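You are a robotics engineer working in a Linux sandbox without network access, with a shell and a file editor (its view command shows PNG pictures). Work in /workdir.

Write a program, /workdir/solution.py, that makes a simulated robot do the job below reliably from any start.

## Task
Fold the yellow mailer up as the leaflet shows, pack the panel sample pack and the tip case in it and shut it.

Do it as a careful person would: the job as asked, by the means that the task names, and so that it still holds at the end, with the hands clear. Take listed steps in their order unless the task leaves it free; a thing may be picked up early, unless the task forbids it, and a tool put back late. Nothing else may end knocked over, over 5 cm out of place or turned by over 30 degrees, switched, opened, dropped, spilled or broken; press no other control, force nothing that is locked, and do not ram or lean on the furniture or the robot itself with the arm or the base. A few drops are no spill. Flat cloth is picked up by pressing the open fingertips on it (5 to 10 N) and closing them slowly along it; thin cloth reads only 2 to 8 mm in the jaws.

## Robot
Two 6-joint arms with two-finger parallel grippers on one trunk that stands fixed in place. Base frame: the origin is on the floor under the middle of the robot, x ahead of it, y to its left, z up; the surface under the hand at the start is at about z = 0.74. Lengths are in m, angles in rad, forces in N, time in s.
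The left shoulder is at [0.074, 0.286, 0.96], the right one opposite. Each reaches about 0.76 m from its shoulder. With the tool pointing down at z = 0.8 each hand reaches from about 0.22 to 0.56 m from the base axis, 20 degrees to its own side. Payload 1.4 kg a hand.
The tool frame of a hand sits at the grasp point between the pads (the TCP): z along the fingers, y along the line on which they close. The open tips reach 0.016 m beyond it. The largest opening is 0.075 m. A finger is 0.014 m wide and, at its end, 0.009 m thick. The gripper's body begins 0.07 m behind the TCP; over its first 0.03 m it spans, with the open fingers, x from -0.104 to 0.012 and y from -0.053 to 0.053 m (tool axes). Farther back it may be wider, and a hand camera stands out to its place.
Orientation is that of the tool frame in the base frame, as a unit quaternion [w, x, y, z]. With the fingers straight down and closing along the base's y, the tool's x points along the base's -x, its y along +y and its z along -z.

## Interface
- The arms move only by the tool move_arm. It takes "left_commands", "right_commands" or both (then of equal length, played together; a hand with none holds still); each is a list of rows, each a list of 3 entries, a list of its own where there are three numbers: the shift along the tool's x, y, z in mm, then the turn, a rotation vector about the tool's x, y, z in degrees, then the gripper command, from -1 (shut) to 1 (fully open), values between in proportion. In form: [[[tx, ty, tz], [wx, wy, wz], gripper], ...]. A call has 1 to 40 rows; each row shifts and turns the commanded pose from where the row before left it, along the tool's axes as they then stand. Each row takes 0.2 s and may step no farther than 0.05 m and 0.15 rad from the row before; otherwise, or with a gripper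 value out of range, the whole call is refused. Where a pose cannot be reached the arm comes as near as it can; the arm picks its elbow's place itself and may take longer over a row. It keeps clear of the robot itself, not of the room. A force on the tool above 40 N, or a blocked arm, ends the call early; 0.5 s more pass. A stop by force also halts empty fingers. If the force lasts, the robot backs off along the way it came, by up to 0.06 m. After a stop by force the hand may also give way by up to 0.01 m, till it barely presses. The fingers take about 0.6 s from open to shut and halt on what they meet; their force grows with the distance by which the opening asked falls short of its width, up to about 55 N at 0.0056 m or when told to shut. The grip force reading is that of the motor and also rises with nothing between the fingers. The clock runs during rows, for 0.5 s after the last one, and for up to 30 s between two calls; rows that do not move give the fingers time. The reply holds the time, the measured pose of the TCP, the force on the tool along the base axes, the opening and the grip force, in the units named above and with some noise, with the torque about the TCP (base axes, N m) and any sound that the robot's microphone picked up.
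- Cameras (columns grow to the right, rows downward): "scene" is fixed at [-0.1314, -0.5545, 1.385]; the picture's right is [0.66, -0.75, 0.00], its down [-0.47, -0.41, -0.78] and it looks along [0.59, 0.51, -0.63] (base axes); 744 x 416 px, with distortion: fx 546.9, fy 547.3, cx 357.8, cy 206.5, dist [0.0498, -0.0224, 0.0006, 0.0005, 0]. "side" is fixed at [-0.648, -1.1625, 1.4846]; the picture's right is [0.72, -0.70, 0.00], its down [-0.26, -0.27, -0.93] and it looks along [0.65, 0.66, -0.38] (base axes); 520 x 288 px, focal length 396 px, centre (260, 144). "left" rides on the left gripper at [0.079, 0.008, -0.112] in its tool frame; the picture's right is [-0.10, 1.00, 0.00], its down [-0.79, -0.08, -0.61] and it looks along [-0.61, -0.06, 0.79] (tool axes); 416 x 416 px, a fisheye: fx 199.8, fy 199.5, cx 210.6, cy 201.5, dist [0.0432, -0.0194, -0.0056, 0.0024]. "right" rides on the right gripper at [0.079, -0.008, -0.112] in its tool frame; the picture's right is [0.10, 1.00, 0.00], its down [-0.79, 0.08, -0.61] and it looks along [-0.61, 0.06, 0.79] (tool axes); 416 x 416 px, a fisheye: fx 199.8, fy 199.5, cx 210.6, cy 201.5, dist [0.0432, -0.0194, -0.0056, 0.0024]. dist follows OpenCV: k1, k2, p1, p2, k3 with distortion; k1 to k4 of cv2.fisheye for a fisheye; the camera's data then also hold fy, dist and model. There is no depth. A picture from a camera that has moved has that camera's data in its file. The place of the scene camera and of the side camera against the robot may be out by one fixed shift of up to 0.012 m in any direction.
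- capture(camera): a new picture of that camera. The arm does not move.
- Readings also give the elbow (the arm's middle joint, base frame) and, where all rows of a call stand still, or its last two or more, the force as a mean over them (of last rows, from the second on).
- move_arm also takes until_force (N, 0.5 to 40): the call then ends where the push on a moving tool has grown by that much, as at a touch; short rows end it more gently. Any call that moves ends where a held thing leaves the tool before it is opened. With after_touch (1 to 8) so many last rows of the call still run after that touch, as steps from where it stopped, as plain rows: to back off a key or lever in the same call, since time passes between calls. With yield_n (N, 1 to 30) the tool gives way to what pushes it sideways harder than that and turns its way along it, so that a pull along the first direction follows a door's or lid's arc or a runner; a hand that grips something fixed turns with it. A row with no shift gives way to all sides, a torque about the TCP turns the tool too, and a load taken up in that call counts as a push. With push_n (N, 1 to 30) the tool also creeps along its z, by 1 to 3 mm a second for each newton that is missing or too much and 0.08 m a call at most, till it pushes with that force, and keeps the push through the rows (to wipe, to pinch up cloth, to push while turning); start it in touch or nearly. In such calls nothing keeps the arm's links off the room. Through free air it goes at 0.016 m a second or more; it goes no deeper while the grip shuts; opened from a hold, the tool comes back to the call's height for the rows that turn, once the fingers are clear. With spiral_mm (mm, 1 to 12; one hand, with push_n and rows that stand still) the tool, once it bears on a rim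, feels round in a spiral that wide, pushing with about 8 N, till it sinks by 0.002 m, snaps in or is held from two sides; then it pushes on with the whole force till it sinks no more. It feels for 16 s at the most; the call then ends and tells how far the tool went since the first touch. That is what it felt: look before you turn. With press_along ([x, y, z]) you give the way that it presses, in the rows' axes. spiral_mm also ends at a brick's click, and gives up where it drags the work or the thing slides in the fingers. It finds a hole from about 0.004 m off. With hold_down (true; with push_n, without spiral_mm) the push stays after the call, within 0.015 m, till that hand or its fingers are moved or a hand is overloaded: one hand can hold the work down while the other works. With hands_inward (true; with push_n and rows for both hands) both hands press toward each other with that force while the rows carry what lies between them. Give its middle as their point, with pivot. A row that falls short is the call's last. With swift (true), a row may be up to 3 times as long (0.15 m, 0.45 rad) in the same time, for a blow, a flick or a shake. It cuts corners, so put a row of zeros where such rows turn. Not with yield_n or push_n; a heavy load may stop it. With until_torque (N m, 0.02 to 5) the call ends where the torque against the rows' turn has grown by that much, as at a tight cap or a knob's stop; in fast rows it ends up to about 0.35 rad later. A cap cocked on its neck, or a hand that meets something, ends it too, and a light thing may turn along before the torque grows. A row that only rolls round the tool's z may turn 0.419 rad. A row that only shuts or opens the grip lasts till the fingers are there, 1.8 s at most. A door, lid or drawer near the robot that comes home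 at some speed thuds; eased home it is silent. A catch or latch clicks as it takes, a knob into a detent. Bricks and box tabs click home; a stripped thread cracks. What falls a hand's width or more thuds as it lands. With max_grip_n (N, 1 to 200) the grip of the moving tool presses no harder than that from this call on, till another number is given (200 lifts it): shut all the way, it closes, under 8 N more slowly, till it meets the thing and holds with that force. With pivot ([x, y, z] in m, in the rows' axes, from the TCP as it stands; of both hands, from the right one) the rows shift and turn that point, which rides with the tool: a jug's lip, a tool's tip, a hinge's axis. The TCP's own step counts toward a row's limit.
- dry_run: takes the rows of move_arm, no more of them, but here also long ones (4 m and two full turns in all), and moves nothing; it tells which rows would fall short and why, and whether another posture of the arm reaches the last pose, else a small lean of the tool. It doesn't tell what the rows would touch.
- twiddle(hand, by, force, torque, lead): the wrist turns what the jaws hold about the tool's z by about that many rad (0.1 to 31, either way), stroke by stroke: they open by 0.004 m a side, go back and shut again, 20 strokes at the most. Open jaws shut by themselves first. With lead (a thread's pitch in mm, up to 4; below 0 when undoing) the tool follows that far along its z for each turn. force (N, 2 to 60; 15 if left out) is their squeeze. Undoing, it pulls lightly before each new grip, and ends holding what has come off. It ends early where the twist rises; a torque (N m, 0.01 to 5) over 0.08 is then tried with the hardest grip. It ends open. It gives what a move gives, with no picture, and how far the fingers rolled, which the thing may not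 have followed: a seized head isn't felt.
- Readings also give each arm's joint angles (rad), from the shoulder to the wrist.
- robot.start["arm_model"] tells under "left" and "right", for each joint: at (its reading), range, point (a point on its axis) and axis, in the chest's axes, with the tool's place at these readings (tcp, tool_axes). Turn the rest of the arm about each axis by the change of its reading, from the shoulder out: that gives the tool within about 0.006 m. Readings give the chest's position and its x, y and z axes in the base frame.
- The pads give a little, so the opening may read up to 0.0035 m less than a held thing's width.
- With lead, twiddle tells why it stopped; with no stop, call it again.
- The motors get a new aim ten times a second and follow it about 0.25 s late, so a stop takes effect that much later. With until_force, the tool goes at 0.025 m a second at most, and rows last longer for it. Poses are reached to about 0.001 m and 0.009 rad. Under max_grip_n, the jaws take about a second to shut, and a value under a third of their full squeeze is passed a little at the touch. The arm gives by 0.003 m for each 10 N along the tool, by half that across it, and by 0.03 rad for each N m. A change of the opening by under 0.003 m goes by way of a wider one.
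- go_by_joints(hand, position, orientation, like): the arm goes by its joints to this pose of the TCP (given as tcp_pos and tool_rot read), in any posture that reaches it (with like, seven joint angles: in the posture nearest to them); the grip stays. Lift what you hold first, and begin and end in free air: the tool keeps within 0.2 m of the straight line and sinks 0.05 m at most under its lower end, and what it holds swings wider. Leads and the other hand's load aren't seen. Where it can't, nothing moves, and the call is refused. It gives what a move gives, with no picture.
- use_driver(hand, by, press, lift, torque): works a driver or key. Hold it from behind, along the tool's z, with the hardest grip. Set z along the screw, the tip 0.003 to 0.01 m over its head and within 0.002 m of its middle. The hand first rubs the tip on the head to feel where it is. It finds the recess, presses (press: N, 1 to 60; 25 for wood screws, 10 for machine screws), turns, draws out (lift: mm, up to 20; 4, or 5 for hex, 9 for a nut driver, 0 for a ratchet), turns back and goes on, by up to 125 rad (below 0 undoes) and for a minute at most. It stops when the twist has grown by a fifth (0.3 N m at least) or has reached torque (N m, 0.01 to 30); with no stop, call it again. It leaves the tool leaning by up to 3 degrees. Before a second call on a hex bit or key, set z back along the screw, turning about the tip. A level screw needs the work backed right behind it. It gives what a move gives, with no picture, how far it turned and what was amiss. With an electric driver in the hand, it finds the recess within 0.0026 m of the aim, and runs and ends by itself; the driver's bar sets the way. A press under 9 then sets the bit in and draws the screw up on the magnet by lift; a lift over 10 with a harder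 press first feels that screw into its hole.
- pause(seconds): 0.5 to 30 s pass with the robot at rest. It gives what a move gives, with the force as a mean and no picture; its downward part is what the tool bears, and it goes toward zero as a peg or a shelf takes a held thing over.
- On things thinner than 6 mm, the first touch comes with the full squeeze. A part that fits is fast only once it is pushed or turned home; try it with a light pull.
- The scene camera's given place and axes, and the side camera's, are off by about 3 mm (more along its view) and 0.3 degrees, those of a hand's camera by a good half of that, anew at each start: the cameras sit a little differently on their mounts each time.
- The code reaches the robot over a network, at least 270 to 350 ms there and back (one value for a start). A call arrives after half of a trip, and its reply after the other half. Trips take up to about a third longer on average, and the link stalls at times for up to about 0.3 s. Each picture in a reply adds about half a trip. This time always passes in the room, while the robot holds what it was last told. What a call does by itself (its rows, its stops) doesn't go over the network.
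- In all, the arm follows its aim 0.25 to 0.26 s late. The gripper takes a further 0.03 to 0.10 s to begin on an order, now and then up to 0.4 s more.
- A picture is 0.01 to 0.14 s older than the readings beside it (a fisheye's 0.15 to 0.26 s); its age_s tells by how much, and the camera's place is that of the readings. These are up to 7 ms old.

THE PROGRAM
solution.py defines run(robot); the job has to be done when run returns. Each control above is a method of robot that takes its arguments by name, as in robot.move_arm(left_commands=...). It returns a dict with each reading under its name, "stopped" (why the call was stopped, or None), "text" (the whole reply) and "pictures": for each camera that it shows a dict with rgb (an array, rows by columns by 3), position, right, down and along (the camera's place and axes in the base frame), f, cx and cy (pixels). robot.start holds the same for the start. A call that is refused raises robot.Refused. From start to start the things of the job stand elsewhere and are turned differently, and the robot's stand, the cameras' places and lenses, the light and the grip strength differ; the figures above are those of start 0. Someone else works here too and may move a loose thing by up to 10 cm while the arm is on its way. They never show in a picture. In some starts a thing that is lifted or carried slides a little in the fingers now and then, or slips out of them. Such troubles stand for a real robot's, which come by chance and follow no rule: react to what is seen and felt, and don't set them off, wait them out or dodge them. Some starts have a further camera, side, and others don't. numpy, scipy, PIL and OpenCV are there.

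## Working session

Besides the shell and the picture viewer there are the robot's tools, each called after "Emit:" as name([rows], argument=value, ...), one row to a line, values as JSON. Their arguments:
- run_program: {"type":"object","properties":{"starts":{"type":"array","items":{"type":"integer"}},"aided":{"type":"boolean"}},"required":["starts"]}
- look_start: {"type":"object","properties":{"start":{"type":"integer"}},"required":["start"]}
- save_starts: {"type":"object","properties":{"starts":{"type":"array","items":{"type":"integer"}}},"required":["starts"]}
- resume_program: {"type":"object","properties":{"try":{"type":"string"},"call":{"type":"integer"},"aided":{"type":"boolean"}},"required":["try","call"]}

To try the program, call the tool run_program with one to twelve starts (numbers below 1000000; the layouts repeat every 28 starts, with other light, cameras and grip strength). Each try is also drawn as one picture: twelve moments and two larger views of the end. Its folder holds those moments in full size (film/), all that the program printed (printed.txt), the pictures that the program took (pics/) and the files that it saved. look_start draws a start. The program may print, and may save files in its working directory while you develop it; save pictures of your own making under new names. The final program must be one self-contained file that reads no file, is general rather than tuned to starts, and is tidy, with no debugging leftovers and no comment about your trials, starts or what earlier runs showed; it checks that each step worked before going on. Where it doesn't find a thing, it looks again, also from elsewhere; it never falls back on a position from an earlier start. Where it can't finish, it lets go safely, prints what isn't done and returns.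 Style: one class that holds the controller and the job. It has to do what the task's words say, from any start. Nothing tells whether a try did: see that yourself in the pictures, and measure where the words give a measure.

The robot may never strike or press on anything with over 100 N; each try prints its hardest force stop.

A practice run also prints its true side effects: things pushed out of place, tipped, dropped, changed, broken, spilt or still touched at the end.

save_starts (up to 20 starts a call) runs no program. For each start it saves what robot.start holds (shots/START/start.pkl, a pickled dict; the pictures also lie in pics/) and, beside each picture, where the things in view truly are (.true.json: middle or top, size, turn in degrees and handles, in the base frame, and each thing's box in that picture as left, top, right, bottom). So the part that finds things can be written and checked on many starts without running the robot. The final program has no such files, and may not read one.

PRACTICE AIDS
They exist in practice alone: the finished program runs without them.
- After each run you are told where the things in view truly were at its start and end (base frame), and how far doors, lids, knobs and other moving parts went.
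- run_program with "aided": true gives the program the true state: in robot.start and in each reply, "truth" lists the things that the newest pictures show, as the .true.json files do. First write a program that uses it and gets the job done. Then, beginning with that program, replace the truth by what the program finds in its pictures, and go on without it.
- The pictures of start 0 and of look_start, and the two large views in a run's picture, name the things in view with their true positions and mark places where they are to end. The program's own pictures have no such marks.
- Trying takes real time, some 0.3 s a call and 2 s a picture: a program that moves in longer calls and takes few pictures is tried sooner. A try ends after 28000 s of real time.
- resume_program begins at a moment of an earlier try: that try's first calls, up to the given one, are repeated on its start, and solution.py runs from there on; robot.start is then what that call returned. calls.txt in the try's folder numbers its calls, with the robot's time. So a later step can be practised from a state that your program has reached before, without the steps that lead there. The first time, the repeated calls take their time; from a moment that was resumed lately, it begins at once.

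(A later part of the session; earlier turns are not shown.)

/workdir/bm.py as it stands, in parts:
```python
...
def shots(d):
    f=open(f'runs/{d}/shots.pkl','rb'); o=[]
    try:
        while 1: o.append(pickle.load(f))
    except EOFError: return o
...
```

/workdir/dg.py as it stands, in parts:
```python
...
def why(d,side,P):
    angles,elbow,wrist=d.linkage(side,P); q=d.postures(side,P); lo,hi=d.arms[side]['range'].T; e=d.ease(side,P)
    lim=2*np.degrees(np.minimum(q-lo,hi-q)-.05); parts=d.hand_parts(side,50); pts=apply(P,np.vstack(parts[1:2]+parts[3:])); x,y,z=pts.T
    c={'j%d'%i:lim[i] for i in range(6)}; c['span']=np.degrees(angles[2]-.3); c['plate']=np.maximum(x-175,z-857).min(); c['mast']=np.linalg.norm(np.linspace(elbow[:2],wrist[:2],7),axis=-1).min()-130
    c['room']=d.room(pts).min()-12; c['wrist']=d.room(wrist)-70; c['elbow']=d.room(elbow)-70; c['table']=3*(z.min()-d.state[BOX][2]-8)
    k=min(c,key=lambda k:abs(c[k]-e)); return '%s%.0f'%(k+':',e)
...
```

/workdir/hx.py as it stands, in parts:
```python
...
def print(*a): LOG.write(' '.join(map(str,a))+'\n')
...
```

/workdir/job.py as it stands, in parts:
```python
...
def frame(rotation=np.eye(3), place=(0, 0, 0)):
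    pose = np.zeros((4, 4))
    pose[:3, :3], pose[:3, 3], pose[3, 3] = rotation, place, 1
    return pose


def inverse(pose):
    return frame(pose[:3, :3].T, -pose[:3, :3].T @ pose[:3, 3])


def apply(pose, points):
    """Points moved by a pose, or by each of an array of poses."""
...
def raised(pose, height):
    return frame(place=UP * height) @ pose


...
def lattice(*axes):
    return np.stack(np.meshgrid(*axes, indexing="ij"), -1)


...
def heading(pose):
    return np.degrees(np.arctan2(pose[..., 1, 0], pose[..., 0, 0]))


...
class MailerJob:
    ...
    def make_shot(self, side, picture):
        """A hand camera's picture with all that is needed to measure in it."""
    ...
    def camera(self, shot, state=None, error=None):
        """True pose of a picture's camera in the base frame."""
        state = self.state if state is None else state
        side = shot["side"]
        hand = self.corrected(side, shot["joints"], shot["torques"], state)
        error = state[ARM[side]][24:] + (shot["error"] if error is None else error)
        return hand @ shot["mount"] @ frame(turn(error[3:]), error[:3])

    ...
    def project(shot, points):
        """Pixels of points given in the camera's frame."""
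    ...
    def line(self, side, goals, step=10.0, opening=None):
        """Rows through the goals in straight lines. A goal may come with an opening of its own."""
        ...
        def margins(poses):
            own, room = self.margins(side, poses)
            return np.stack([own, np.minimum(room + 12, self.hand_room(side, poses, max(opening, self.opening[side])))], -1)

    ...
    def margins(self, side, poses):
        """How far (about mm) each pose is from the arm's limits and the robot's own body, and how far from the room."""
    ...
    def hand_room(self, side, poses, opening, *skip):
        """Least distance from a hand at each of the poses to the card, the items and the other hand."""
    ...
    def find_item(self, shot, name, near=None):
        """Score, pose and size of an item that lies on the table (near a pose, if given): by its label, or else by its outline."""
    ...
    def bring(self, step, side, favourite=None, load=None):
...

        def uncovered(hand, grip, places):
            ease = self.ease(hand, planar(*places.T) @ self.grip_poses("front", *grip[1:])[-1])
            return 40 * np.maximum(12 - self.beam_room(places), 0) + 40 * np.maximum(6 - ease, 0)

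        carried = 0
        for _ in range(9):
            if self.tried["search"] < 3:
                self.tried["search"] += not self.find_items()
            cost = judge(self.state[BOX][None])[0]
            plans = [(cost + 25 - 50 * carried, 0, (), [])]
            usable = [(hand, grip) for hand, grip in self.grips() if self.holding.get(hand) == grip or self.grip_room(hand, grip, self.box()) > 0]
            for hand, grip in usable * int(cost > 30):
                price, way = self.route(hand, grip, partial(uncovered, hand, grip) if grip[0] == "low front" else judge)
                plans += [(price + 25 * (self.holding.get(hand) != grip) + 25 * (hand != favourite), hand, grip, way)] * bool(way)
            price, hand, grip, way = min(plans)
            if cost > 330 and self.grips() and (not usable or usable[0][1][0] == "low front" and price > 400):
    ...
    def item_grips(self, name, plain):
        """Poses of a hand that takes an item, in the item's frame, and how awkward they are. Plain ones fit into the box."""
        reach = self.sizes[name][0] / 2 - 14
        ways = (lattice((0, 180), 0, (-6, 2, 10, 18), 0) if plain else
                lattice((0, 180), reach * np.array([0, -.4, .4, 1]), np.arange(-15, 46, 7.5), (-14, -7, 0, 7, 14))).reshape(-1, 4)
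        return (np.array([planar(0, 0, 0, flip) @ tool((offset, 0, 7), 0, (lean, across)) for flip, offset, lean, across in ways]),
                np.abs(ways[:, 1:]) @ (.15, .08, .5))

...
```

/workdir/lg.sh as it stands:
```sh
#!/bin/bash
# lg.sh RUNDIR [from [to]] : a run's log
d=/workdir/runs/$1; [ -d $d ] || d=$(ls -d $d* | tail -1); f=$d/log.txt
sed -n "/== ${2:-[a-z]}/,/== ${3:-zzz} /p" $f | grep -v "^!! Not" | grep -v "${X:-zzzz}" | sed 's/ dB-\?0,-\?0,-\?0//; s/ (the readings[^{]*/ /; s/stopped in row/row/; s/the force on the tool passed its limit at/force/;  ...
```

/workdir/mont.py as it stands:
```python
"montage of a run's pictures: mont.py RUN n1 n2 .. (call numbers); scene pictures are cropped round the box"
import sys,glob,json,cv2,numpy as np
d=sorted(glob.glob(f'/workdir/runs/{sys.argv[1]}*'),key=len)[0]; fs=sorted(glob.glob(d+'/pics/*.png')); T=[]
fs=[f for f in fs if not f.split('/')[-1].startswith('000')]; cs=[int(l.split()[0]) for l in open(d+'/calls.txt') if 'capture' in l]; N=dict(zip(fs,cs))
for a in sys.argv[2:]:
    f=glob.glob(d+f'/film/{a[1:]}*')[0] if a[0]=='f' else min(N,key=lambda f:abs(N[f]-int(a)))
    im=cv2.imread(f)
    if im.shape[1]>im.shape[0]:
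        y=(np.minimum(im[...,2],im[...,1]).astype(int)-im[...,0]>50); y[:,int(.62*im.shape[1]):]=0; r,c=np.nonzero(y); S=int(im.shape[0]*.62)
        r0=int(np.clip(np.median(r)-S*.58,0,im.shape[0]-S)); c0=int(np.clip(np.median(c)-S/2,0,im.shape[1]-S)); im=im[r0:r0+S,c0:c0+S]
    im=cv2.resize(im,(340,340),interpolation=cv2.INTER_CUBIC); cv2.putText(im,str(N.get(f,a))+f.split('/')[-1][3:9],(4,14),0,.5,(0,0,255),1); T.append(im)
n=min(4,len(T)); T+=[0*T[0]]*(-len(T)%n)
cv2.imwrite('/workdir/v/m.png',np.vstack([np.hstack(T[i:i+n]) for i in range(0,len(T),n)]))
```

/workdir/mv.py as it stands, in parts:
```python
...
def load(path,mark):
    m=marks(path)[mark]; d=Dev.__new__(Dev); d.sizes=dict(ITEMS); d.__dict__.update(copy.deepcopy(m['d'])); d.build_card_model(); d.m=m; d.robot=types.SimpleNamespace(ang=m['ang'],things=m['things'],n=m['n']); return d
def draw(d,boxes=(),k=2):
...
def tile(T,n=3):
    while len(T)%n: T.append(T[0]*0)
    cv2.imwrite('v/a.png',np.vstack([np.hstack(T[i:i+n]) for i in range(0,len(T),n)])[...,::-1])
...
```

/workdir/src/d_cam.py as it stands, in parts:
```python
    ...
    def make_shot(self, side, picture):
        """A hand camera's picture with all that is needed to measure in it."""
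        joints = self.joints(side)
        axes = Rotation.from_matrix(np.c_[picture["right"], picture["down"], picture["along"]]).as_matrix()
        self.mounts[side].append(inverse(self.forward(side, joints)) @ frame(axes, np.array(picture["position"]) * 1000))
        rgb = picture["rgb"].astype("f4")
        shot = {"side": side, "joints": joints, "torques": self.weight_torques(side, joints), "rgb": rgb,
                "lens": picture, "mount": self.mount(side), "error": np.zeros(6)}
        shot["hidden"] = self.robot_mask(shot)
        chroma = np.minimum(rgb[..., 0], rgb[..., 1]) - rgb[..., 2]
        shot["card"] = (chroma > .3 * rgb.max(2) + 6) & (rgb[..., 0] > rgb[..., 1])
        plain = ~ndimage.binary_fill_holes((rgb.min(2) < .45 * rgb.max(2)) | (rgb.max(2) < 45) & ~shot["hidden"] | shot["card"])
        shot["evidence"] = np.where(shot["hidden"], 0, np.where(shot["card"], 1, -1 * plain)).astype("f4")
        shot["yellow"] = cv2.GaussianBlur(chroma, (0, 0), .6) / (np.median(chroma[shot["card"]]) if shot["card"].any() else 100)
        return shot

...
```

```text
truly, parts that move: yellow mailer back wall turns from 90 (shut) to 0 (open) degrees: -0 at the start, -0 to -0 on the way, -0 at the end; yellow mailer left back ear turns from 90 (shut) to 0 (open) degrees: 0 at the start, 0 to 0 on the way, 0 at the end; yellow mailer left outer wall turns from 90 (shut) to 0 (open) degrees: -0 at the start, -0 to -0 on the way, 0 at the end; yellow mailer left lid wing turns from 90 (shut) to 0 (open) degrees: 0 at the start, 0 to 0 on the way, 0 at the end; yellow mailer lid turns from 90 (shut) to 0 (open) degrees: -0 at the start, -0 to -0 on the way, -0 at the end; yellow mailer left wall top turns from 90 (shut) to 0 (open) degrees: 0 at the start,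 0 to 0 on the way, 0 at the end; yellow mailer left inner wall turns from 90 (shut) to 0 (open) degrees: 0 at the start, 0 to 0 on the way, 0 at the end; yellow mailer front wall turns from 90 (shut) to 0 (open) degrees: 0 at the start, 0 to 0.1 on the way, 0.1 at the end
While folding the back wall: the mailer does not look as it should.
While folding the back wall: the right arm fell short.
While folding the right back ear: the tip case has moved.
While packing the tip case: the tip case has moved.
While packing the sample pack: the sample pack is not in the right hand.
While packing the sample pack: no place to push at is in reach.
While packing the sample pack: no place to push at is in reach.
While packing the sample pack: no place to push at is in reach.
While packing the sample pack: the right arm has no room.
Not done: packing the sample pack, folding the right wing, folding the tuck flap, folding 
 fm:1 rfw:4 fb:0 fbw:3 ffw:1 flbe:1 flfe:1 frbe:2 frfe:1 rrw:1 rlw:1 ptc:2 psp:5

start 25: the program ran to its end; ended at 1216 s after 550 calls; force stops 0; side effects: none; picture: runs/092_start25/film.png
truly, at the start (base frame, m): yellow mailer middle [0.391, -0.099, 0.741], turned -131.0 degrees; panel sample pack middle [0.621, 0.09, 0.749], turned 174.0 degrees; yellow mailer inside top [0.394, -0.102, 0.743], turned -131.0 degrees; tip case middle [0.669, 0.011, 0.748], turned -128.0 degrees; yellow mailer right outer wall middle [0.313, -0.188, 0.741], turned to -0.0 degrees (shut 90.0, open 0.0); yellow mailer right front ear middle [0.258, -0.127, 0.741], turned to -0.0 degrees (shut 90.0, open 0.0); yellow mailer right wall top middle [0.291, -0.213, 0.741], turned to 0.0 degrees (shut 90.0, open 0.0); yellow mailer front wall middle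 [0.329, -0.045, 0.741], turned to 0.0 degrees (shut 90.0, open 0.0); yellow mailer right inner wall middle [0.27, -0.237, 0.741], turned to 0.0 degrees (shut 90.0, open 0.0); yellow mailer right back ear middle [0.381, -0.235, 0.741], turned to 0.0 degrees (shut 90.0, open 0.0); yellow mailer left front ear middle [0.401, 0.036, 0.741], turned to -0.0 degrees (shut 90.0, open 0.0); yellow mailer back wall middle [0.454, -0.155, 0.741], turned to -0.0 degrees (shut 90.0, open 0.0); yellow mailer right lid wing middle [0.451, -0.283, 0.741], turned to 0.0 degrees (shut 90.0, open 0.0); yellow mailer left outer wall middle [0.469, -0.011, 0.741], turned to -0.0 degrees (shut 90.0, open 0.0); yellow mailer left wall top middle [0.491, 0.014, 0.741], turned to 0.0 degrees (shut 90.0, open 0.0); yellow mailer lid middle [0.515, -0.209, 0.741], turned to -0.0 degrees (shut 90.0, open 0.0)
truly, at the end (base frame, m): yellow mailer middle [0.391, -0.034, 0.741], turned -82.0 degrees; panel sample pack middle [0.377, -0.04, 0.752], turned -82.0 degrees; yellow mailer inside top [0.395, -0.033, 0.743], turned -82.0 degrees; tip case middle [0.428, -0.034, 0.751], turned -83.0 degrees; brake nut middle [0.187, -0.371, 0.747], turned -135.0 degrees; driver card middle [0.262, -0.424, 0.76], turned -130.0 degrees; wire spool middle [0.194, -0.477, 0.757], turned -135.0 degrees; pressure washer middle [0.117, -0.414, 0.744], turned -135.0 degrees; brake disc middle [0.092, -0.325, 0.744], turned -135.0 degrees; feed gear middle [0.035, -0.361, 0.744], turned -135.0 degrees; yellow mailer right wall top middle [0.403, -0.118, 0.801], turned to 90.4 degrees (shut 90.0, open 0.0); yellow mailer right front ear middle [0.37, -0.123, 0.772], turned to 89.4 degrees (shut 90.0, open 0.0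); yellow mailer right outer wall middle [0.403, -0.121, 0.771], turned to 89.5 degrees (shut 90.0, open 0.0); yellow mailer right inner wall middle [0.402, -0.114, 0.771], turned to 89.0 degrees (shut 90.0, open 0.0); yellow mailer right lid wing middle [0.408, -0.108, 0.776], turned to 92.6 degrees (shut 90.0, open 0.0); yellow mailer left wall top middle [0.379, 0.051, 0.8], turned to 91.5 degrees (shut 90.0, open 0.0)
truly, parts that move: yellow mailer right outer wall turns from 90 (shut) to 0 (open) degrees: -0 at the start, -0 to -0 on the way, 0 at the end; yellow mailer right front ear turns from 90 (shut) to 0 (open) degrees: -0 at the start, -0 to -0 on the way, 0 at the end; yellow mailer right wall top turns from 90 (shut) to 0 (open) degrees: 0 at the start, 0 to 0 on the way, -0 at the end; yellow mailer front wall turns from 90 (shut) to 0 (open) degrees: 0 at the start, 0 to 0.1 on the way, 0.1 at the end; yellow mailer right inner wall turns from 90 (shut) to 0 (open) degrees: 0 at the start, 0 to 0 on the way, -0 at the end; yellow mailer right back ear turns from 90 (shut) to 0 (open) degrees: 0 at the start, 0 to 0 on the way, 0 at the end; yellow mailer left front ear turns from 90 (shut) to 0 (open) degrees: -0 at the start, -0 to -0 on the way, 0 at the end; yellow mailer back wall turns from 90 (shut) to 0 (open) degrees: -0 at the start, -0 to -0 on the way, -0 at the end
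The mailer is folded, packed and shut.
 fm:1 rfw:3 fb:0 fbw:1 ffw:1 flbe:1 flfe:1 frbe:1 frfe:1 rrw:1 rlw:1 ptc:1 psp:1 frw:1 ftf:1 flw:1 sl:1
```

```bash
cd /workdir; W=150 ./lg.sh 092_start8 ptc end | head -50; echo; grep -n "stage\|picked\|nudge" runs/092_start8/log.txt | cut -c1-110 | head; echo ----; W=150 ./lg.sh 092_start20 ptc end | head -50;  grep -n "stage\|picked\|nudge" runs/092_start20/log.txt | cut -c1-110 | head -12
```

```text
== ptc call 441 t 978 w 1214
room pack 19 [ 402. -217.  743.  275.] #441 
picked w24.9 g28 #452 246,-197,8 ln3,6 F0,1,4 dB-3,-1,-0 t+=92
down w24.9 g28 #459 3,25,16 ln-6,-17 F3,-7,17 dB-4,-1,-0 lid=-2
packed [-1. 31.] #464 dB-3,-1,-0 
 end #464 dB-3,-1,-0 
== psp call 464 t 1024 w 1251
room pack 15 [ 405. -216.  743.  276.] #464 dB-3,-1,-0 
!! the sample pack has moved.
== psp2 call 472 t 1046 w 1265
stage sample pack 50 [ 260. -480.] #473 
picked w43.1 g28 #480 275,-101,7 ln-45,0 F-1,-2,1 
down w43.1 g28 #485 250,-170,9 ln-44,16 F-2,-1,1 
== psp3 call 488 t 1078 w 1284
wall w8.7 g58 #496 -86,-8,34 ln0,-33 F-5,-3,0 dB-3,-1,0 
placed w8.7 g58 #498 -87,-8,34 ln0,-33 F7,1,0 dB-4,-1,-0 
room pack 22 [ 403. -199.  743.  285.] #498 dB-4,-1,-0 
picked w0.2 g30 #508 236,-208,6 ln-16,8 F-1,-1,1 dB-3,1,0 t-=91
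!! the sample pack is not in the right hand.
== psp4 call 514 t 1138 w 1328
!! no place to push at is in reach.
== psp5 call 519 t 1151 w 1339
!! no place to push at is in reach.
  SHORT#523 right 1 is at the shoulder); short by 0.006 m and 0.0 {recover/let_go [1, 4, 259] bend0.82 own-10 room184 arm307}
  SHORT#524 right 1 is at the shoulder); short by 0.016 m and 0.017 {recover/let_go [1, 4, 259] bend0.82 own-10 room183 arm307}
== end call 527 t 1169 w 1351 rss 265

28:stage tip case 32 [ 230. -480.] #114 
29:picked w25.3 g28 #120 -146,-172,7 ln6,5 F-5,-3,1 
31:stage sample pack 20 [380. 105.] #129 
32:picked w45.6 g28 #138 -215,85,5 ln14,3 F8,-3,16 dB5,-2,2 
34:stage sample pack 7 [ 335. -480.] #146 dB5,-2,2 
35:picked w43.9 g28 #152 -70,-255,6 ln5,5 F0,-1,2 dB5,-2,2 
119:picked w24.9 g28 #452 246,-197,8 ln3,6 F0,1,4 dB-3,-1,-0 t+=92
127:stage sample pack 50 [ 260. -480.] #473 
128:picked w43.1 g28 #480 275,-101,7 ln-45,0 F-1,-2,1 
135:picked w0.2 g30 #508 236,-208,6 ln-16,8 F-1,-1,1 dB-3,1,0 t-=91
----
== ptc call 552 t 1233 w 1401
room pack 24 [ 399. -216.  742.  -86.] #552 
!! the tip case has moved.
== ptc2 call 564 t 1267 w 1425
picked w25.0 g27 #571 -267,83,6 ln6,1 F0,0,0 
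down w25.0 g27 #577 0,24,16 ln-5,-17 F1,-7,15 dB-3,-3,-2 tilt2 lid=-2
packed [-2. 28.] #582 
== psp call 582 t 1309 w 1456
wall w8.6 g56 #588 85,-8,35 ln0,-33 F0,-1,0 
   see#591 watch  t-85/92 
placed w8.6 g56 #591 86,-9,35 ln0,-33 F-2,-1,2 
room pack 22 [ 342. -129.  742.  -43.] #591 
   see#594 watch  t-85/92 
picked w0.0 g43 #604 327,25,7 ln-16,-5 F2,2,0 t+=91
!! the sample pack is not in the right hand.
   see#610 achieve  t-85/92 
== psp2 call 610 t 1368 w 1497
!! no place to push at is in reach.
   see#615 achieve  t-85/92 
== psp3 call 615 t 1385 w 1511
!! no place to push at is in reach.
   see#618 achieve  t-86/92 
== psp4 call 618 t 1395 w 1519
!! no place to push at is in reach.
   see#621 achieve  t-86/92 
== psp5 call 621 t 1405 w 1526
!! the right arm has no room.
   see#624 achieve  t-86/92 
== end call 625 t 1420 w 1535 rss 248
45:stage tip case 16 [395.  30.] #127 
46:picked w24.8 g26 #132 -350,-35,8 ln22,-6 F0,0,1 F=40
48:stage tip case 21 [395.  30.] #140 
49:picked w25.2 g27 #146 -251,-229,5 ln0,0 F0,1,0 
51:stage tip case 21 [395.  30.] #155 
52:picked w24.8 g26 #161 -249,-232,7 ln0,0 F1,0,1 
54:stage tip case 21 [395.  30.] #169 
55:picked w24.9 g27 #175 -250,-231,5 ln0,0 F2,0,-1 
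57:stage sample pack 47 [ 575. -135.] #185 
58:picked w43.3 g26 #191 -287,-135,7 ln19,14 F1,1,1 
65:  SHORT#214 right row 14: meet the robot's body; short by 0.005 m and 0.0 {shove/nudge [95, 194, 1] bend2.3
66:nudged w0.1 g38 #215 95,194,1 ln-6,-14 F2,9,6 dB-10,-15,-1 
```

```bash
cd /workdir && W=150 ./lg.sh 092_start18 flw sl3 | head -60
```

```text
== flw call 595 t 1354 w 1560
lack 11 #596 
   see#598 watch wrong0.06 [(606, 0.061), (602, 0.061), (580, 0.061)] lid6/-1 tuck64/85 
wall w8.5 g56 #603 -85,-10,40 ln1,-42 F-2,-4,18 dB1,1,0 tilt9 i-=96 t-=84 B=83 lid=22 tuck=116
   see#606 watch wrong0.07 [(375, 0.067), (340, 0.112)]  [ 7. -3. -0.]
placed w8.9 g56 #606 -84,-7,28 ln2,-38 F-2,-7,17 dB4,6,-0 lid=8 tuck=69
room last wing 14 [ 384. -213.  740.  -82.] #606 dB4,6,-0 
   see#609 watch wrong0.11 [(425, 0.114), (422, 0.114), (401, 0.114)]  
wall w8.6 g56 #617 84,-15,35 ln1,-40 F-1,-2,3 dB-1,0,-0 tilt3 i+=94 w+=91 tuck=113
   see#619 watch wrong0.02  w+98/91 tuck63/113 
wing90 w47.9 g0 #622 -77,39,105 ln-66,-2 F-5,-3,0 dB-2,-2,1 tilt3 w-=95
pinched w7.3 g13 #626 -54,53,106 ln-66,-5 F-5,4,0 dB1,-3,1 tilt3 w-=168 tuck=133
   see#630 watch wrong0.10 [(279, 0.1), (273, 0.1)] w+98/91 tuck63/114 
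 end #630 dB-0,-3,0 tilt3 w-=99 tuck=114
== sl call 630 t 1429 w 1634
room shut 15 [ 382. -207.  740.  -79.] #630 dB-0,-3,0 tilt3 
   see#634 watch  lid-2/8 w+98/91 tuck63/79 
   see#636 watch wrong0.01  lid0/8 w+97/91 tuck65/79 
astride w45.7 g0 #640 0,52,164 ln25,0 F0,0,2 t+=85 tuck=95
e48 w32.5 g1 #642 -1,-9,122 ln27,-21 F-1,2,2 lid=45 tuck=113
e36 w32.1 g2 #645 -1,-21,105 ln29,-32 F-1,3,1 lid=58
e25 w32.1 g1 #647 -1,-29,89 ln33,-42 F0,0,3 lid=69
e16 w33.6 g2 #649 -3,-29,82 ln26,-16 F1,-1,1 lid=78 tuck=99
pressed w62.3 g0 #654 -2,-40,56 ln26,-4 F1,-3,17 lid=99 tuck=80
 end #658 lid=59
== sl2 call 658 t 1485 w 1693
room shut 15 [ 380. -209.  740.  -79.] #658 
astride w31.6 g1 #663 2,-26,103 ln29,-30 F-1,2,0 dB-0,4,1 lid=65 tuck=92
e48 w31.6 g1 #664 2,-26,103 ln29,-30 F-1,2,0 dB-0,4,1 
e36 w31.6 g0 #667 1,-21,103 ln29,-31 F0,-3,1 dB-0,9,1 
e25 w31.5 g0 #670 0,-29,87 ln32,-41 F1,2,1 dB-0,9,1 lid=74
e16 w32.6 g0 #672 0,-25,83 ln27,-17 F-1,-3,1 dB-0,9,1 lid=78 tuck=90
pressed w61.9 g0 #677 -1,-41,56 ln25,-3 F1,-4,16 dB-0,9,1 lid=99 tuck=80
 end #681 lid=61
== sl3 call 681 t 1527 w 1730
```

```bash
cd /workdir && W=150 ./lg.sh 092_start18 frw flw | head -40; python3 mont.py 092_start18 594 598 603 606 617 649 654 658
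```

```text
== frw call 529 t 1235 w 1434
room wing 34 [ 367. -179.  740. -128.] #529 
wall w8.7 g57 #537 -86,-7,35 ln0,-33 F0,-2,1 
wing90 w48.1 g0 #542 83,57,100 ln53,4 F5,3,0 dB-9,-0,1 w+=70
pinched w3.4 g23 #546 58,60,101 ln54,6 F3,2,-1 dB-10,1,2 lid=-7 w+=172
 end #550 B=91 lid=-1 w+=99
== ftf call 550 t 1279 w 1477
   see#554 watch wrong0.05 [(557, 0.054), (552, 0.054)]  
placed w8.6 g56 #554 -86,-9,37 ln0,-33 F-5,-3,1 dB-5,-2,0 
room tuck 23 [ 369. -201.  740.  -99.] #554 dB-5,-2,0 
   see#559 watch wrong0.09 [(216, 0.089), (211, 0.089), (190, 0.089)]  
lid w2.3 g56 #565 -64,53,109 ln-66,-1 F1,4,0 dB-3,-1,-0 
t22 miss1 lead[ -4. -15.   4.] w0.0 g43 #572 1,41,206 ln14,-10 F0,6,0 dB2,-6,-3 tilt2 tuck=10
t42 miss1 lead[  1. -29.  -1.] w0.0 g43 #576 0,21,198 ln15,-13 F0,5,2 dB-1,-14,-4 lid=1 tuck=26
t60 miss3 lead[  3. -31.  -1.] w0.0 g43 #579 -1,14,188 ln16,-12 F-1,9,5 dB-1,-14,-4 w-=2 tuck=45
t78 miss4 lead[  5. -23.  -5.] w0.0 g43 #582 -1,8,179 ln16,-17 F-1,5,8 dB-1,-14,-4 tuck=65
t95 miss2 lead[  4. -18.  -4.] w0.0 g42 #586 0,5,164 ln16,-21 F0,5,4 dB0,-13,-3 tuck=95
t112 miss2 lead[ 2. -7. -3.] w0.0 g43 #588 0,9,152 ln15,-24 F1,1,7 dB0,-14,-3 tuck=115
reached 111 #589 dB0,-14,-3 
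   see#594 watch wrong0.02  tuck60/67 
 end #595 w-=-0 tuck=67
== flw call 595 t 1354 w 1560
```

View /workdir/v/m.png

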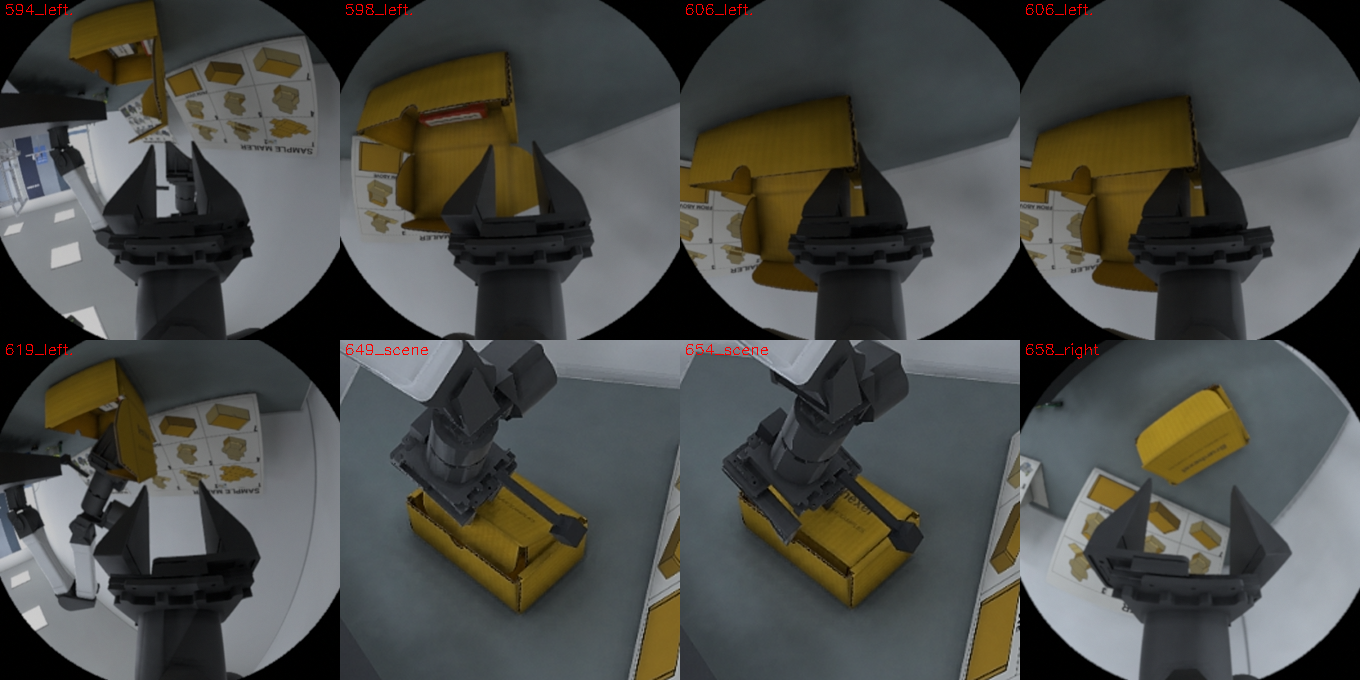

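```bash
cd /workdir && W=130 ./lg.sh 092_start20 fbw ffw | head -42; for f in runs/09[12]_start*/log.txt; do echo -n "${f:5:12} "; sed -n '/== ftf/,/== sl/p' $f | grep -v "see#" | grep -o "^t95\|^t112\|^ end\|^wall\|^pinched\|tuck=[0-9]*\|tilt[0-9]*\|B=[0-9]*" | tr '\n' ' ' | sed 's/.*t95/t95/; s/tuck=//g'; echo; done | grep t95; python3 mont.py 092_start20 594 598 600 604 610; cp v/m.png v/a.png; python3 mont.py 092_start8 485 487 504 508 514
```

```text
== fbw call 127 t 266 w 371
stage tip case 16 [395.  30.] #127 
picked w24.8 g26 #132 -350,-35,8 ln22,-6 F0,0,1 F=40
down w24.8 g26 #137 -251,-233,8 ln-12,20 F-4,0,4 
stage tip case 21 [395.  30.] #140 
picked w25.2 g27 #146 -251,-229,5 ln0,0 F0,1,0 
down w24.9 g26 #152 -249,-231,9 ln0,0 F0,0,1 
stage tip case 21 [395.  30.] #155 
picked w24.8 g26 #161 -249,-232,7 ln0,0 F1,0,1 
down w24.8 g26 #166 -250,-233,7 ln0,0 F-1,0,1 
stage tip case 21 [395.  30.] #169 
picked w24.9 g27 #175 -250,-231,5 ln0,0 F2,0,-1 
down w24.9 g26 #182 -249,-232,9 ln0,0 F1,-1,1 
stage sample pack 47 [ 575. -135.] #185 
picked w43.3 g26 #191 -287,-135,7 ln19,14 F1,1,1 
down w43.3 g27 #196 -365,-19,7 ln21,8 F7,-1,2 
   see#202 watch wrong0.16 [(574, 0.161), (565, 0.161), (544, 0.161)] F71/40 
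!! the mailer does not look as it should.
   see#204 watch wrong0.13 [(443, 0.126), (438, 0.126), (417, 0.126)] F71/40 
   see#207 achieve  F56/40 
== fbw2 call 207 t 438 w 531
  SHORT#214 right row 14: meet the robot's body; short by 0.005 m and 0.0 {shove/nudge [95, 194, 1] bend2.31 own2 room27 arm476}
nudged w0.1 g38 #215 95,194,1 ln-6,-14 F2,9,6 dB-10,-15,-1 
   see#218 bring  F49/40 
  SHORT#225 right row 8: meet the robot's body; short by 0.004 m and 0.0 {shove/nudge [104, 207, 1] bend2.35 own7 room32 arm469}
  SHORT#226 right row 1: meet the robot's body; short by 0.026 m and 0.105 {shove/nudge [104, 207, 1] bend2.35 own7 room32 arm469}
!! the right arm fell short.
== fbw3 call 231 t 493 w 583
  SHORT#238 right row 8: meet the robot's body; short by 0.003 m and 0.0 {shove/nudge [102, 207, 1] bend2.38 own8 room32 arm461}
nudged w0.0 g42 #240 82,150,3 ln-1,-4 F0,2,0 dB-21,-35,-2 
astride w3.3 g2 #248 -62,-63,16 ln1,-40 F-2,-3,1 dB1,4,-1 F=49
low front w2.5 g56 #252 -62,-65,17 ln0,-41 F2,3,2 dB-1,3,-1 
placed w2.5 g56 #256 -61,-68,16 ln1,-41 F1,-6,6 
stage sample pack 18 [ 605. -330.] #258 F=88
picked w43.1 g27 #268 -255,83,6 ln22,1 F-4,1,0 F=50
down w43.1 g27 #275 -157,257,7 ln12,-19 F6,-6,1 
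astride w3.7 g2 #283 -63,-52,18 ln0,0 F0,0,0 dB0,2,-1 tilt3 B=3 F=86
front w2.7 g26 #287 -64,-54,20 ln0,-1 F0,1,2 dB-1,1,0 tilt4 
   see#292 watch [(1030, 0.0)]  [-0. -6.  0.]
placed w2.7 g26 #292 -59,-55,21 ln0,-1 F3,-2,2 dB6,-1,0 tilt5 
room book 16 [ 330. -187.  742.  -86.] #292 dB6,-1,0 tilt5 
astride w4.0 g3 #301 48,-50,18 ln9,0 F-1,2,1 dB0,3,0 tilt3 
091_start1/l t95 93 t112 114  end 65 wall tilt2 68 pinched  end 
091_start10/ t95 90 t112 tilt2 116 tilt2  end 67 wall tilt3 tilt3 tilt3 tilt3 pinched tilt3  end tilt3 
091_start14/ t95 91 t112 113  end 65 wall wall pinched  end 
091_start17/ t95 90 t112 114  end 65 wall B=84 69 wall pinched  end 61 
091_start22/ t95 92 t112 110  end 64 wall 67 62 wall tilt2 69 tilt2 pinched tilt2  end tilt2 63 
091_start24/ t95 tilt2 90 t112 tilt3 116 tilt3  end 68 wall pinched  end 
091_start6/l t95 92 t112 114  end 66 wall pinched  end 
092_start0/l t95 93 t112 116  end 67 wall tilt2 tilt2 tilt2 wall tilt2 tilt2 pinched tilt2  end tilt2 
092_start13/ t95 94 t112 113  end 66 wall tilt3 68 tilt3 tilt3 wall tilt2 tilt2 pinched tilt2  end tilt2 
092_start16/ t95 tilt3 95 t112 tilt3 112 tilt3  end 64 wall 67 wall pinched  end 60 
092_start18/ t95 95 t112 115  end 67 wall tilt9 B=83 116 69 wall tilt3 113 tilt3 pinched tilt3 133  end tilt3 114 
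092_start19/ t95 95 t112 113  end 65 wall tilt2 68 tilt2 tilt2 tilt2 pinched tilt2  end tilt2 62 
092_start2/l t95 94 t112 113  end 65 wall tilt3 tilt3 wall pinched  end B=87 
092_start25/ t95 93 t112 tilt2 114 tilt2  end 66 wall pinched  end 
092_start5/l t95 93 t112 113  end 65 wall 68 wall pinched  end 66 
```

View /workdir/v/m.png

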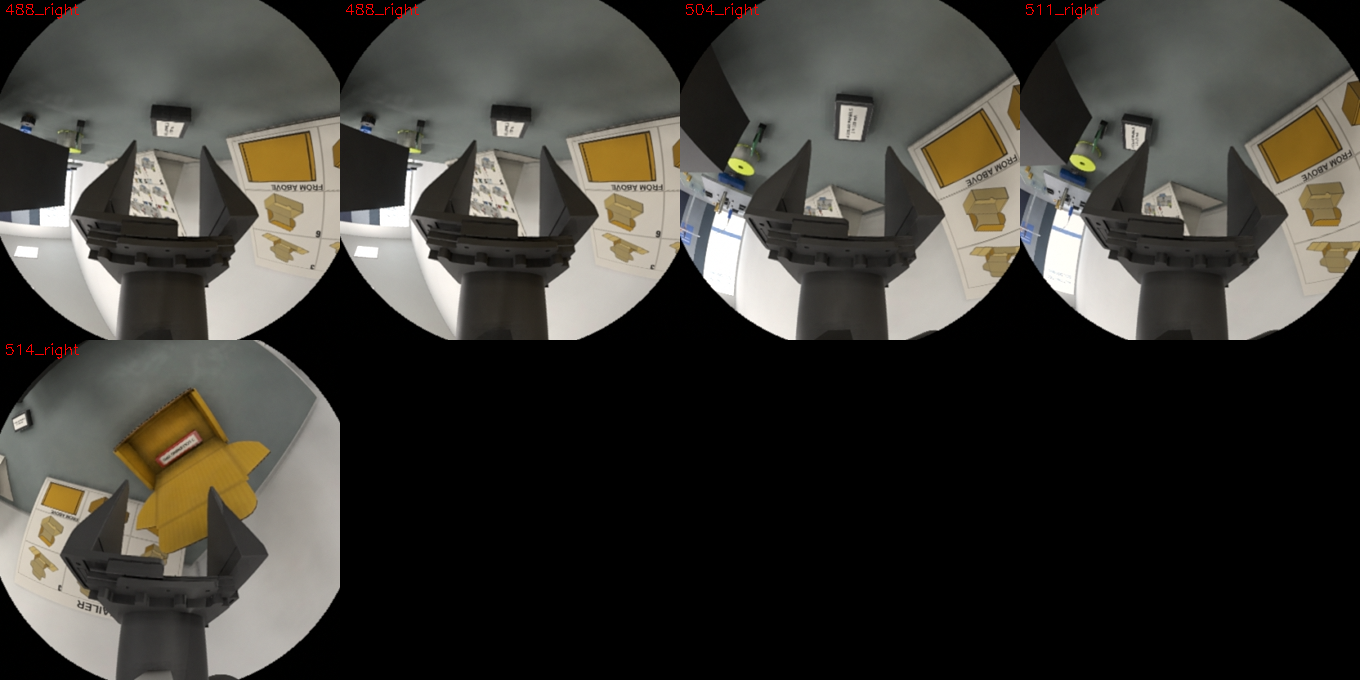

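```bash
cd /workdir; cat dg.py | head -30; cat > q.py <<'EOF'
from mv import *
from dg import why
T=[]
for r,m in (('092_start8','psp5'),('092_start20','psp3'),('092_start20','fbw')):
    d=load('runs/'+r,m); T.append(draw(d)); n='sample pack'; print(r,d.items[n][:2,3],heading(d.items[n]))
    if m=='fbw': continue
    g,aw=d.item_grips(n,False); P=d.items[n]@g
    for side in (1,):
        own,room=d.margins(side,P); o2,r2=d.margins(side,raised(P@frame(place=(0,0,-50)),20)); hr=d.hand_room(side,P,64,n)
        t=np.minimum.reduce([own,room,o2+6,r2+6,2*hr+2])
        for i in np.argsort(-t)[:3]: print(own[i].round(),room[i].round(),o2[i].round(),r2[i].round(),hr[i].round(),why(d,side,P[i]))
tile(T,3)
EOF
python3 q.py
```

```text
"best place of steps: dg.py step[,side] layouts.."
from mv import *
from lay import SRC,lay
def why(d,side,P):
    angles,elbow,wrist=d.linkage(side,P); q=d.postures(side,P); lo,hi=d.arms[side]['range'].T; e=d.ease(side,P)
    lim=2*np.degrees(np.minimum(q-lo,hi-q)-.05); parts=d.hand_parts(side,50); pts=apply(P,np.vstack(parts[1:2]+parts[3:])); x,y,z=pts.T
    c={'j%d'%i:lim[i] for i in range(6)}; c['span']=np.degrees(angles[2]-.3); c['plate']=np.maximum(x-175,z-857).min(); c['mast']=np.linalg.norm(np.linspace(elbow[:2],wrist[:2],7),axis=-1).min()-130
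    c['room']=d.room(pts).min()-12; c['wrist']=d.room(wrist)-70; c['elbow']=d.room(elbow)-70; c['table']=3*(z.min()-d.state[BOX][2]-8)
    k=min(c,key=lambda k:abs(c[k]-e)); return '%s%.0f'%(k+':',e)
ANG={'book':{'front':40},'front':{'front':80,'back':68},'ears':{'front':85,'back':68}}
def setang(d,step):
    a=ANG.get(step)
    if a is None:
        a={'front':88,'back':88,**{w+' ear'+e:90 for w in('front','back') for e in '+-'}}
        if step!='roll': a.update({w+e:90 for w in('outer','top','inner') for e in '+-'})
    for k,v in a.items(): d.state[FOLD+INDEX[k]]=v
if __name__=='__main__':
  T=[]
  for k in map(int,sys.argv[2:]):
    d=lay(k); d.items={}
    for a in sys.argv[1].split(':'):
        step,side=(a.split(',')+['1'])[:2]; side=int(side); step=step.replace('_',' '); setang(d,step)
        pl=lattice(np.arange(210,520,10),np.arange(-440,260,15),d.state[BOX][2],np.arange(-170,0,8)).reshape(-1,4); r=np.concatenate([d.fitness(step,side,p)[0] for p in np.array_split(pl,4)]); b=pl[r.argmax()]; d.state[BOX]=b
        w=[why(d,h,d.box()@P) for h,P in d.step_poses(step,side)]
        print(k,a,'room %.0f n%d'%(r.max(),(r>6).sum()),b[[0,1,3]].round().astype(int),'card%.0f'%(d.room(apply(d.box(),d.step_points(step,side))).min()-6),*['%d%s'%(i,x) for i,x in enumerate(w) if float(x.split(':')[1])<r.max()+8])
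        T.append(draw(d))
  tile(T[:8],4)
092_start8 [ 173.8 -511.8] 69.75
-1.0 45.0 21.0 80.0 60.0 plate:-1
-3.0 38.0 22.0 71.0 64.0 plate:-3
-5.0 34.0 17.0 69.0 68.0 plate:-5
092_start20 [ 681.1 -432. ] 144.375
-18.0 -18.0 8.0 4.0 102.0 room:-72
-19.0 -19.0 5.0 35.0 114.0 room:-58
-20.0 -20.0 9.0 -7.0 121.0 room:-73
092_start20 [457.3 -56. ] 54.0
```

View /workdir/v/a.png

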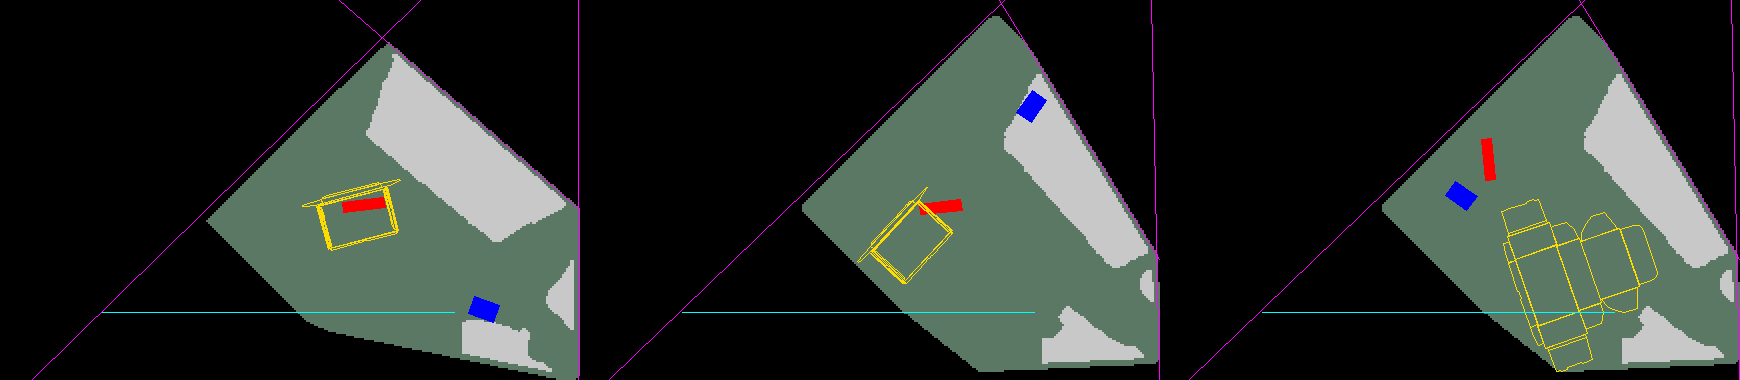

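```bash
cd /workdir && cat bm.py | head -20; cat > q.py <<'EOF'
from bm import *
import json
j=json.load(open('start0/pics/000_scene.json')); im=cv2.imread('start0/pics/000_scene.png'); im=cv2.resize(im,None,fx=2,fy=2)
R=np.array([j['right'],j['down'],j['along']]); 
def px(p): q=R@(np.array(p)/1000-j['position']); return tuple(np.int32(2*(q[:2]/q[2]*j['f']+(j['cx'],j['cy']))))
for y in (-400,-440,-480,-520):
    cv2.line(im,px((165,y,845)),px((0,y,845)),(0,0,255)); cv2.putText(im,str(y),px((165,y,845)),0,.5,(0,0,255))
cv2.line(im,px((165,-520,845)),px((165,0,845)),(0,255,0))
cv2.imwrite('v/a.png',im[400:,300:1100])
EOF
python3 q.py; sed -n 1,200p src/d_cam.py | grep -n "def \|plate\|beam\|BEAM" | cut -c1-170; grep -n "def " src/d_cam.py | tail -12 | cut -c1-100
```

```text
import pickle,sys,cv2,numpy as np
from hx import *
from mv import *
def shots(d):
    f=open(f'runs/{d}/shots.pkl','rb'); o=[]
    try:
        while 1: o.append(pickle.load(f))
    except EOFError: return o
if __name__=='__main__':
  for run in ('089_start1','089_start13','089_start0'):
    S=shots(run); d=load('runs/'+run,'fbw'); X=np.arange(120,181,3); Z=np.arange(755,870,3); A=np.zeros((len(X),len(Z))); N=A.copy()
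    for s in S[16:]:
        d.reading=s['reading']; d.state=s['state']; d.mounts=s['mounts']; d.holding={}
        sh=MailerJob.make_shot(d,s['side'],s['p']); v=inverse(d.camera(sh)); g=np.log(cv2.GaussianBlur(sh['rgb'].mean(2),(0,0),1)+10); g=np.minimum(np.hypot(cv2.Sobel(g,-1,1,0),cv2.Sobel(g,-1,0,1)),.6)
        P=apply(v,lattice(X,np.arange(-380,380,20),Z)); px=d.project(sh,P); ok=(P[...,2]>.4*np.linalg.norm(P,axis=-1))&(np.linalg.norm(px-208,axis=-1)<195)
        A+=(d.lookup(g,px)*ok).sum(1); N+=ok.sum(1)
    A/=N+200
    for lo,hi in ((755,815),(820,870)):
        B=A*((Z>=lo)&(Z<=hi)); o=np.argsort(-B.ravel())[:4]; builtins.print(run,[(int(X[i//len(Z)]),int(Z[i%len(Z)]),round(float(B.ravel()[i]),2)) for i in o])
4:    def snap(self, side):
7:    def make_shot(self, side, picture):
23:    def mount(self, side):
27:    def camera(self, shot, state=None, error=None):
36:    def project(shot, points):
46:    def lookup(image, pixels):
51:    def hand_parts(side, opening):
53:        def slabs(*levels):
66:    def robot_mask(self, shot):
91:    def seen_edges(self, shot, state, error=None):
114:    def edge_strength(self, shot, pixels, normals, reach):
122:    def silhouette(self, shot, state):
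132:    def search(self, shot, shift, yaw):
143:    def refine(score, places, step):
152:    def view(self, shot, state, error=None):
156:    def twists(self, shot, state):
166:    def slopes(self, shot, state, twists, owners, flat, normals):
179:    def fit(self, shot, start=None):
143:    def refine(score, places, step):
152:    def view(self, shot, state, error=None):
156:    def twists(self, shot, state):
166:    def slopes(self, shot, state, twists, owners, flat, normals):
179:    def fit(self, shot, start=None):
211:    def outline(self, shot, state):
220:    def agreement(self, shot, state):
226:    def misfit(self, shot):
235:    def scan(self, shot, name, expected):
243:    def match(self, shot, touched=()):
250:        def attempt(place, shift, yaw, angles):
287:    def loose_creases(self):
```

View /workdir/v/a.png

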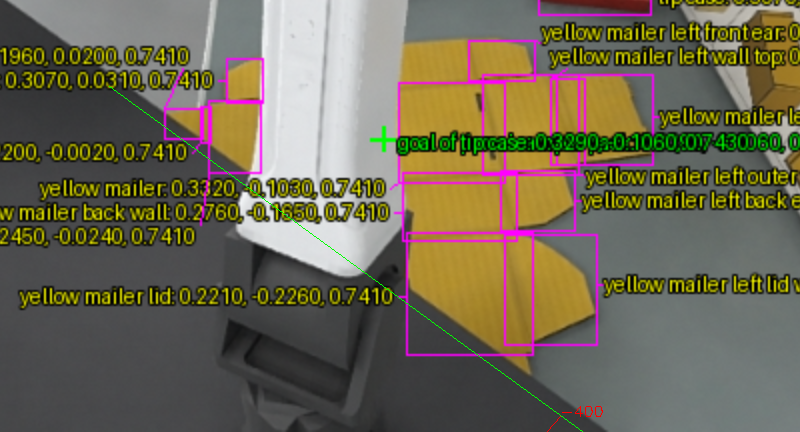

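```bash
cd /workdir && cat > q.py <<'EOF'
from bm import *
T=[]
S=shots('092_start8'); d=load('runs/092_start8','psp5')
for s in [s for s in S if s['n'] in (504,511)]:
    d.reading=s['reading']; d.state=s['state']; d.mounts=s['mounts']; d.holding={}
    sh=MailerJob.make_shot(d,s['side'],s['p']); v=inverse(d.camera(sh)); im=cv2.resize(s['p']['rgb'][...,::-1],None,fx=2,fy=2)
    for y in (-400,-440,-480):
        p=np.int32(2*d.project(sh,apply(v,lattice(np.arange(60,166,5),y,845).reshape(-1,3)))); cv2.polylines(im,[p],False,(0,0,255)); cv2.putText(im,str(y),tuple(p[-1]),0,.5,(0,0,255))
    T.append(im[100:500,:420,::-1])
S=shots('092_start20'); d=load('runs/092_start20','psp3')
for s in [s for s in S if s['n']>=598]:
    d.reading=s['reading']; d.state=s['state']; d.mounts=s['mounts']; d.holding={}; d.items={}
    sh=MailerJob.make_shot(d,s['side'],s['p'])
    f=[d.find_item(sh,'sample pack',near) for near in (None,d.box())]
    builtins.print(s['n'],s['by'][-3:],[g and (round(g[0],2),g[1][:2,3].round(),g[2]) for g in f])
    if 'find_items' in s['by'] and len(T)<4: T.append(cv2.resize(s['p']['rgb'],(420,400)))
tile(T,4)
EOF
python3 q.py
```

```text
607 ['watch', 'look', 'look'] [(np.float64(0.74), array([ 661., -341.]), (66, 44, 18)), None]
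610 ['achieve', 'recover', 'overlook'] [None, None]
612 ['act', 'pack', 'find_items'] [(np.float64(0.58), array([ 683., -434.]), (66, 18, 44)), None]
615 ['achieve', 'recover', 'overlook'] [(np.float64(0.52), array([ 412., -218.]), (66, 18, 44)), (np.float64(0.52), array([ 412., -218.]), (66, 18, 44))]
618 ['achieve', 'recover', 'overlook'] [(np.float64(0.56), array([ 422., -206.]), (66, 18, 44)), (np.float64(0.56), array([ 422., -206.]), (66, 18, 44))]
621 ['achieve', 'recover', 'overlook'] [(np.float64(0.56), array([ 423., -203.]), (66, 18, 44)), (np.float64(0.56), array([ 423., -203.]), (66, 18, 44))]
624 ['achieve', 'recover', 'overlook'] [(np.float64(0.52), array([ 185., -159.]), (66, 44, 18)), None]
```

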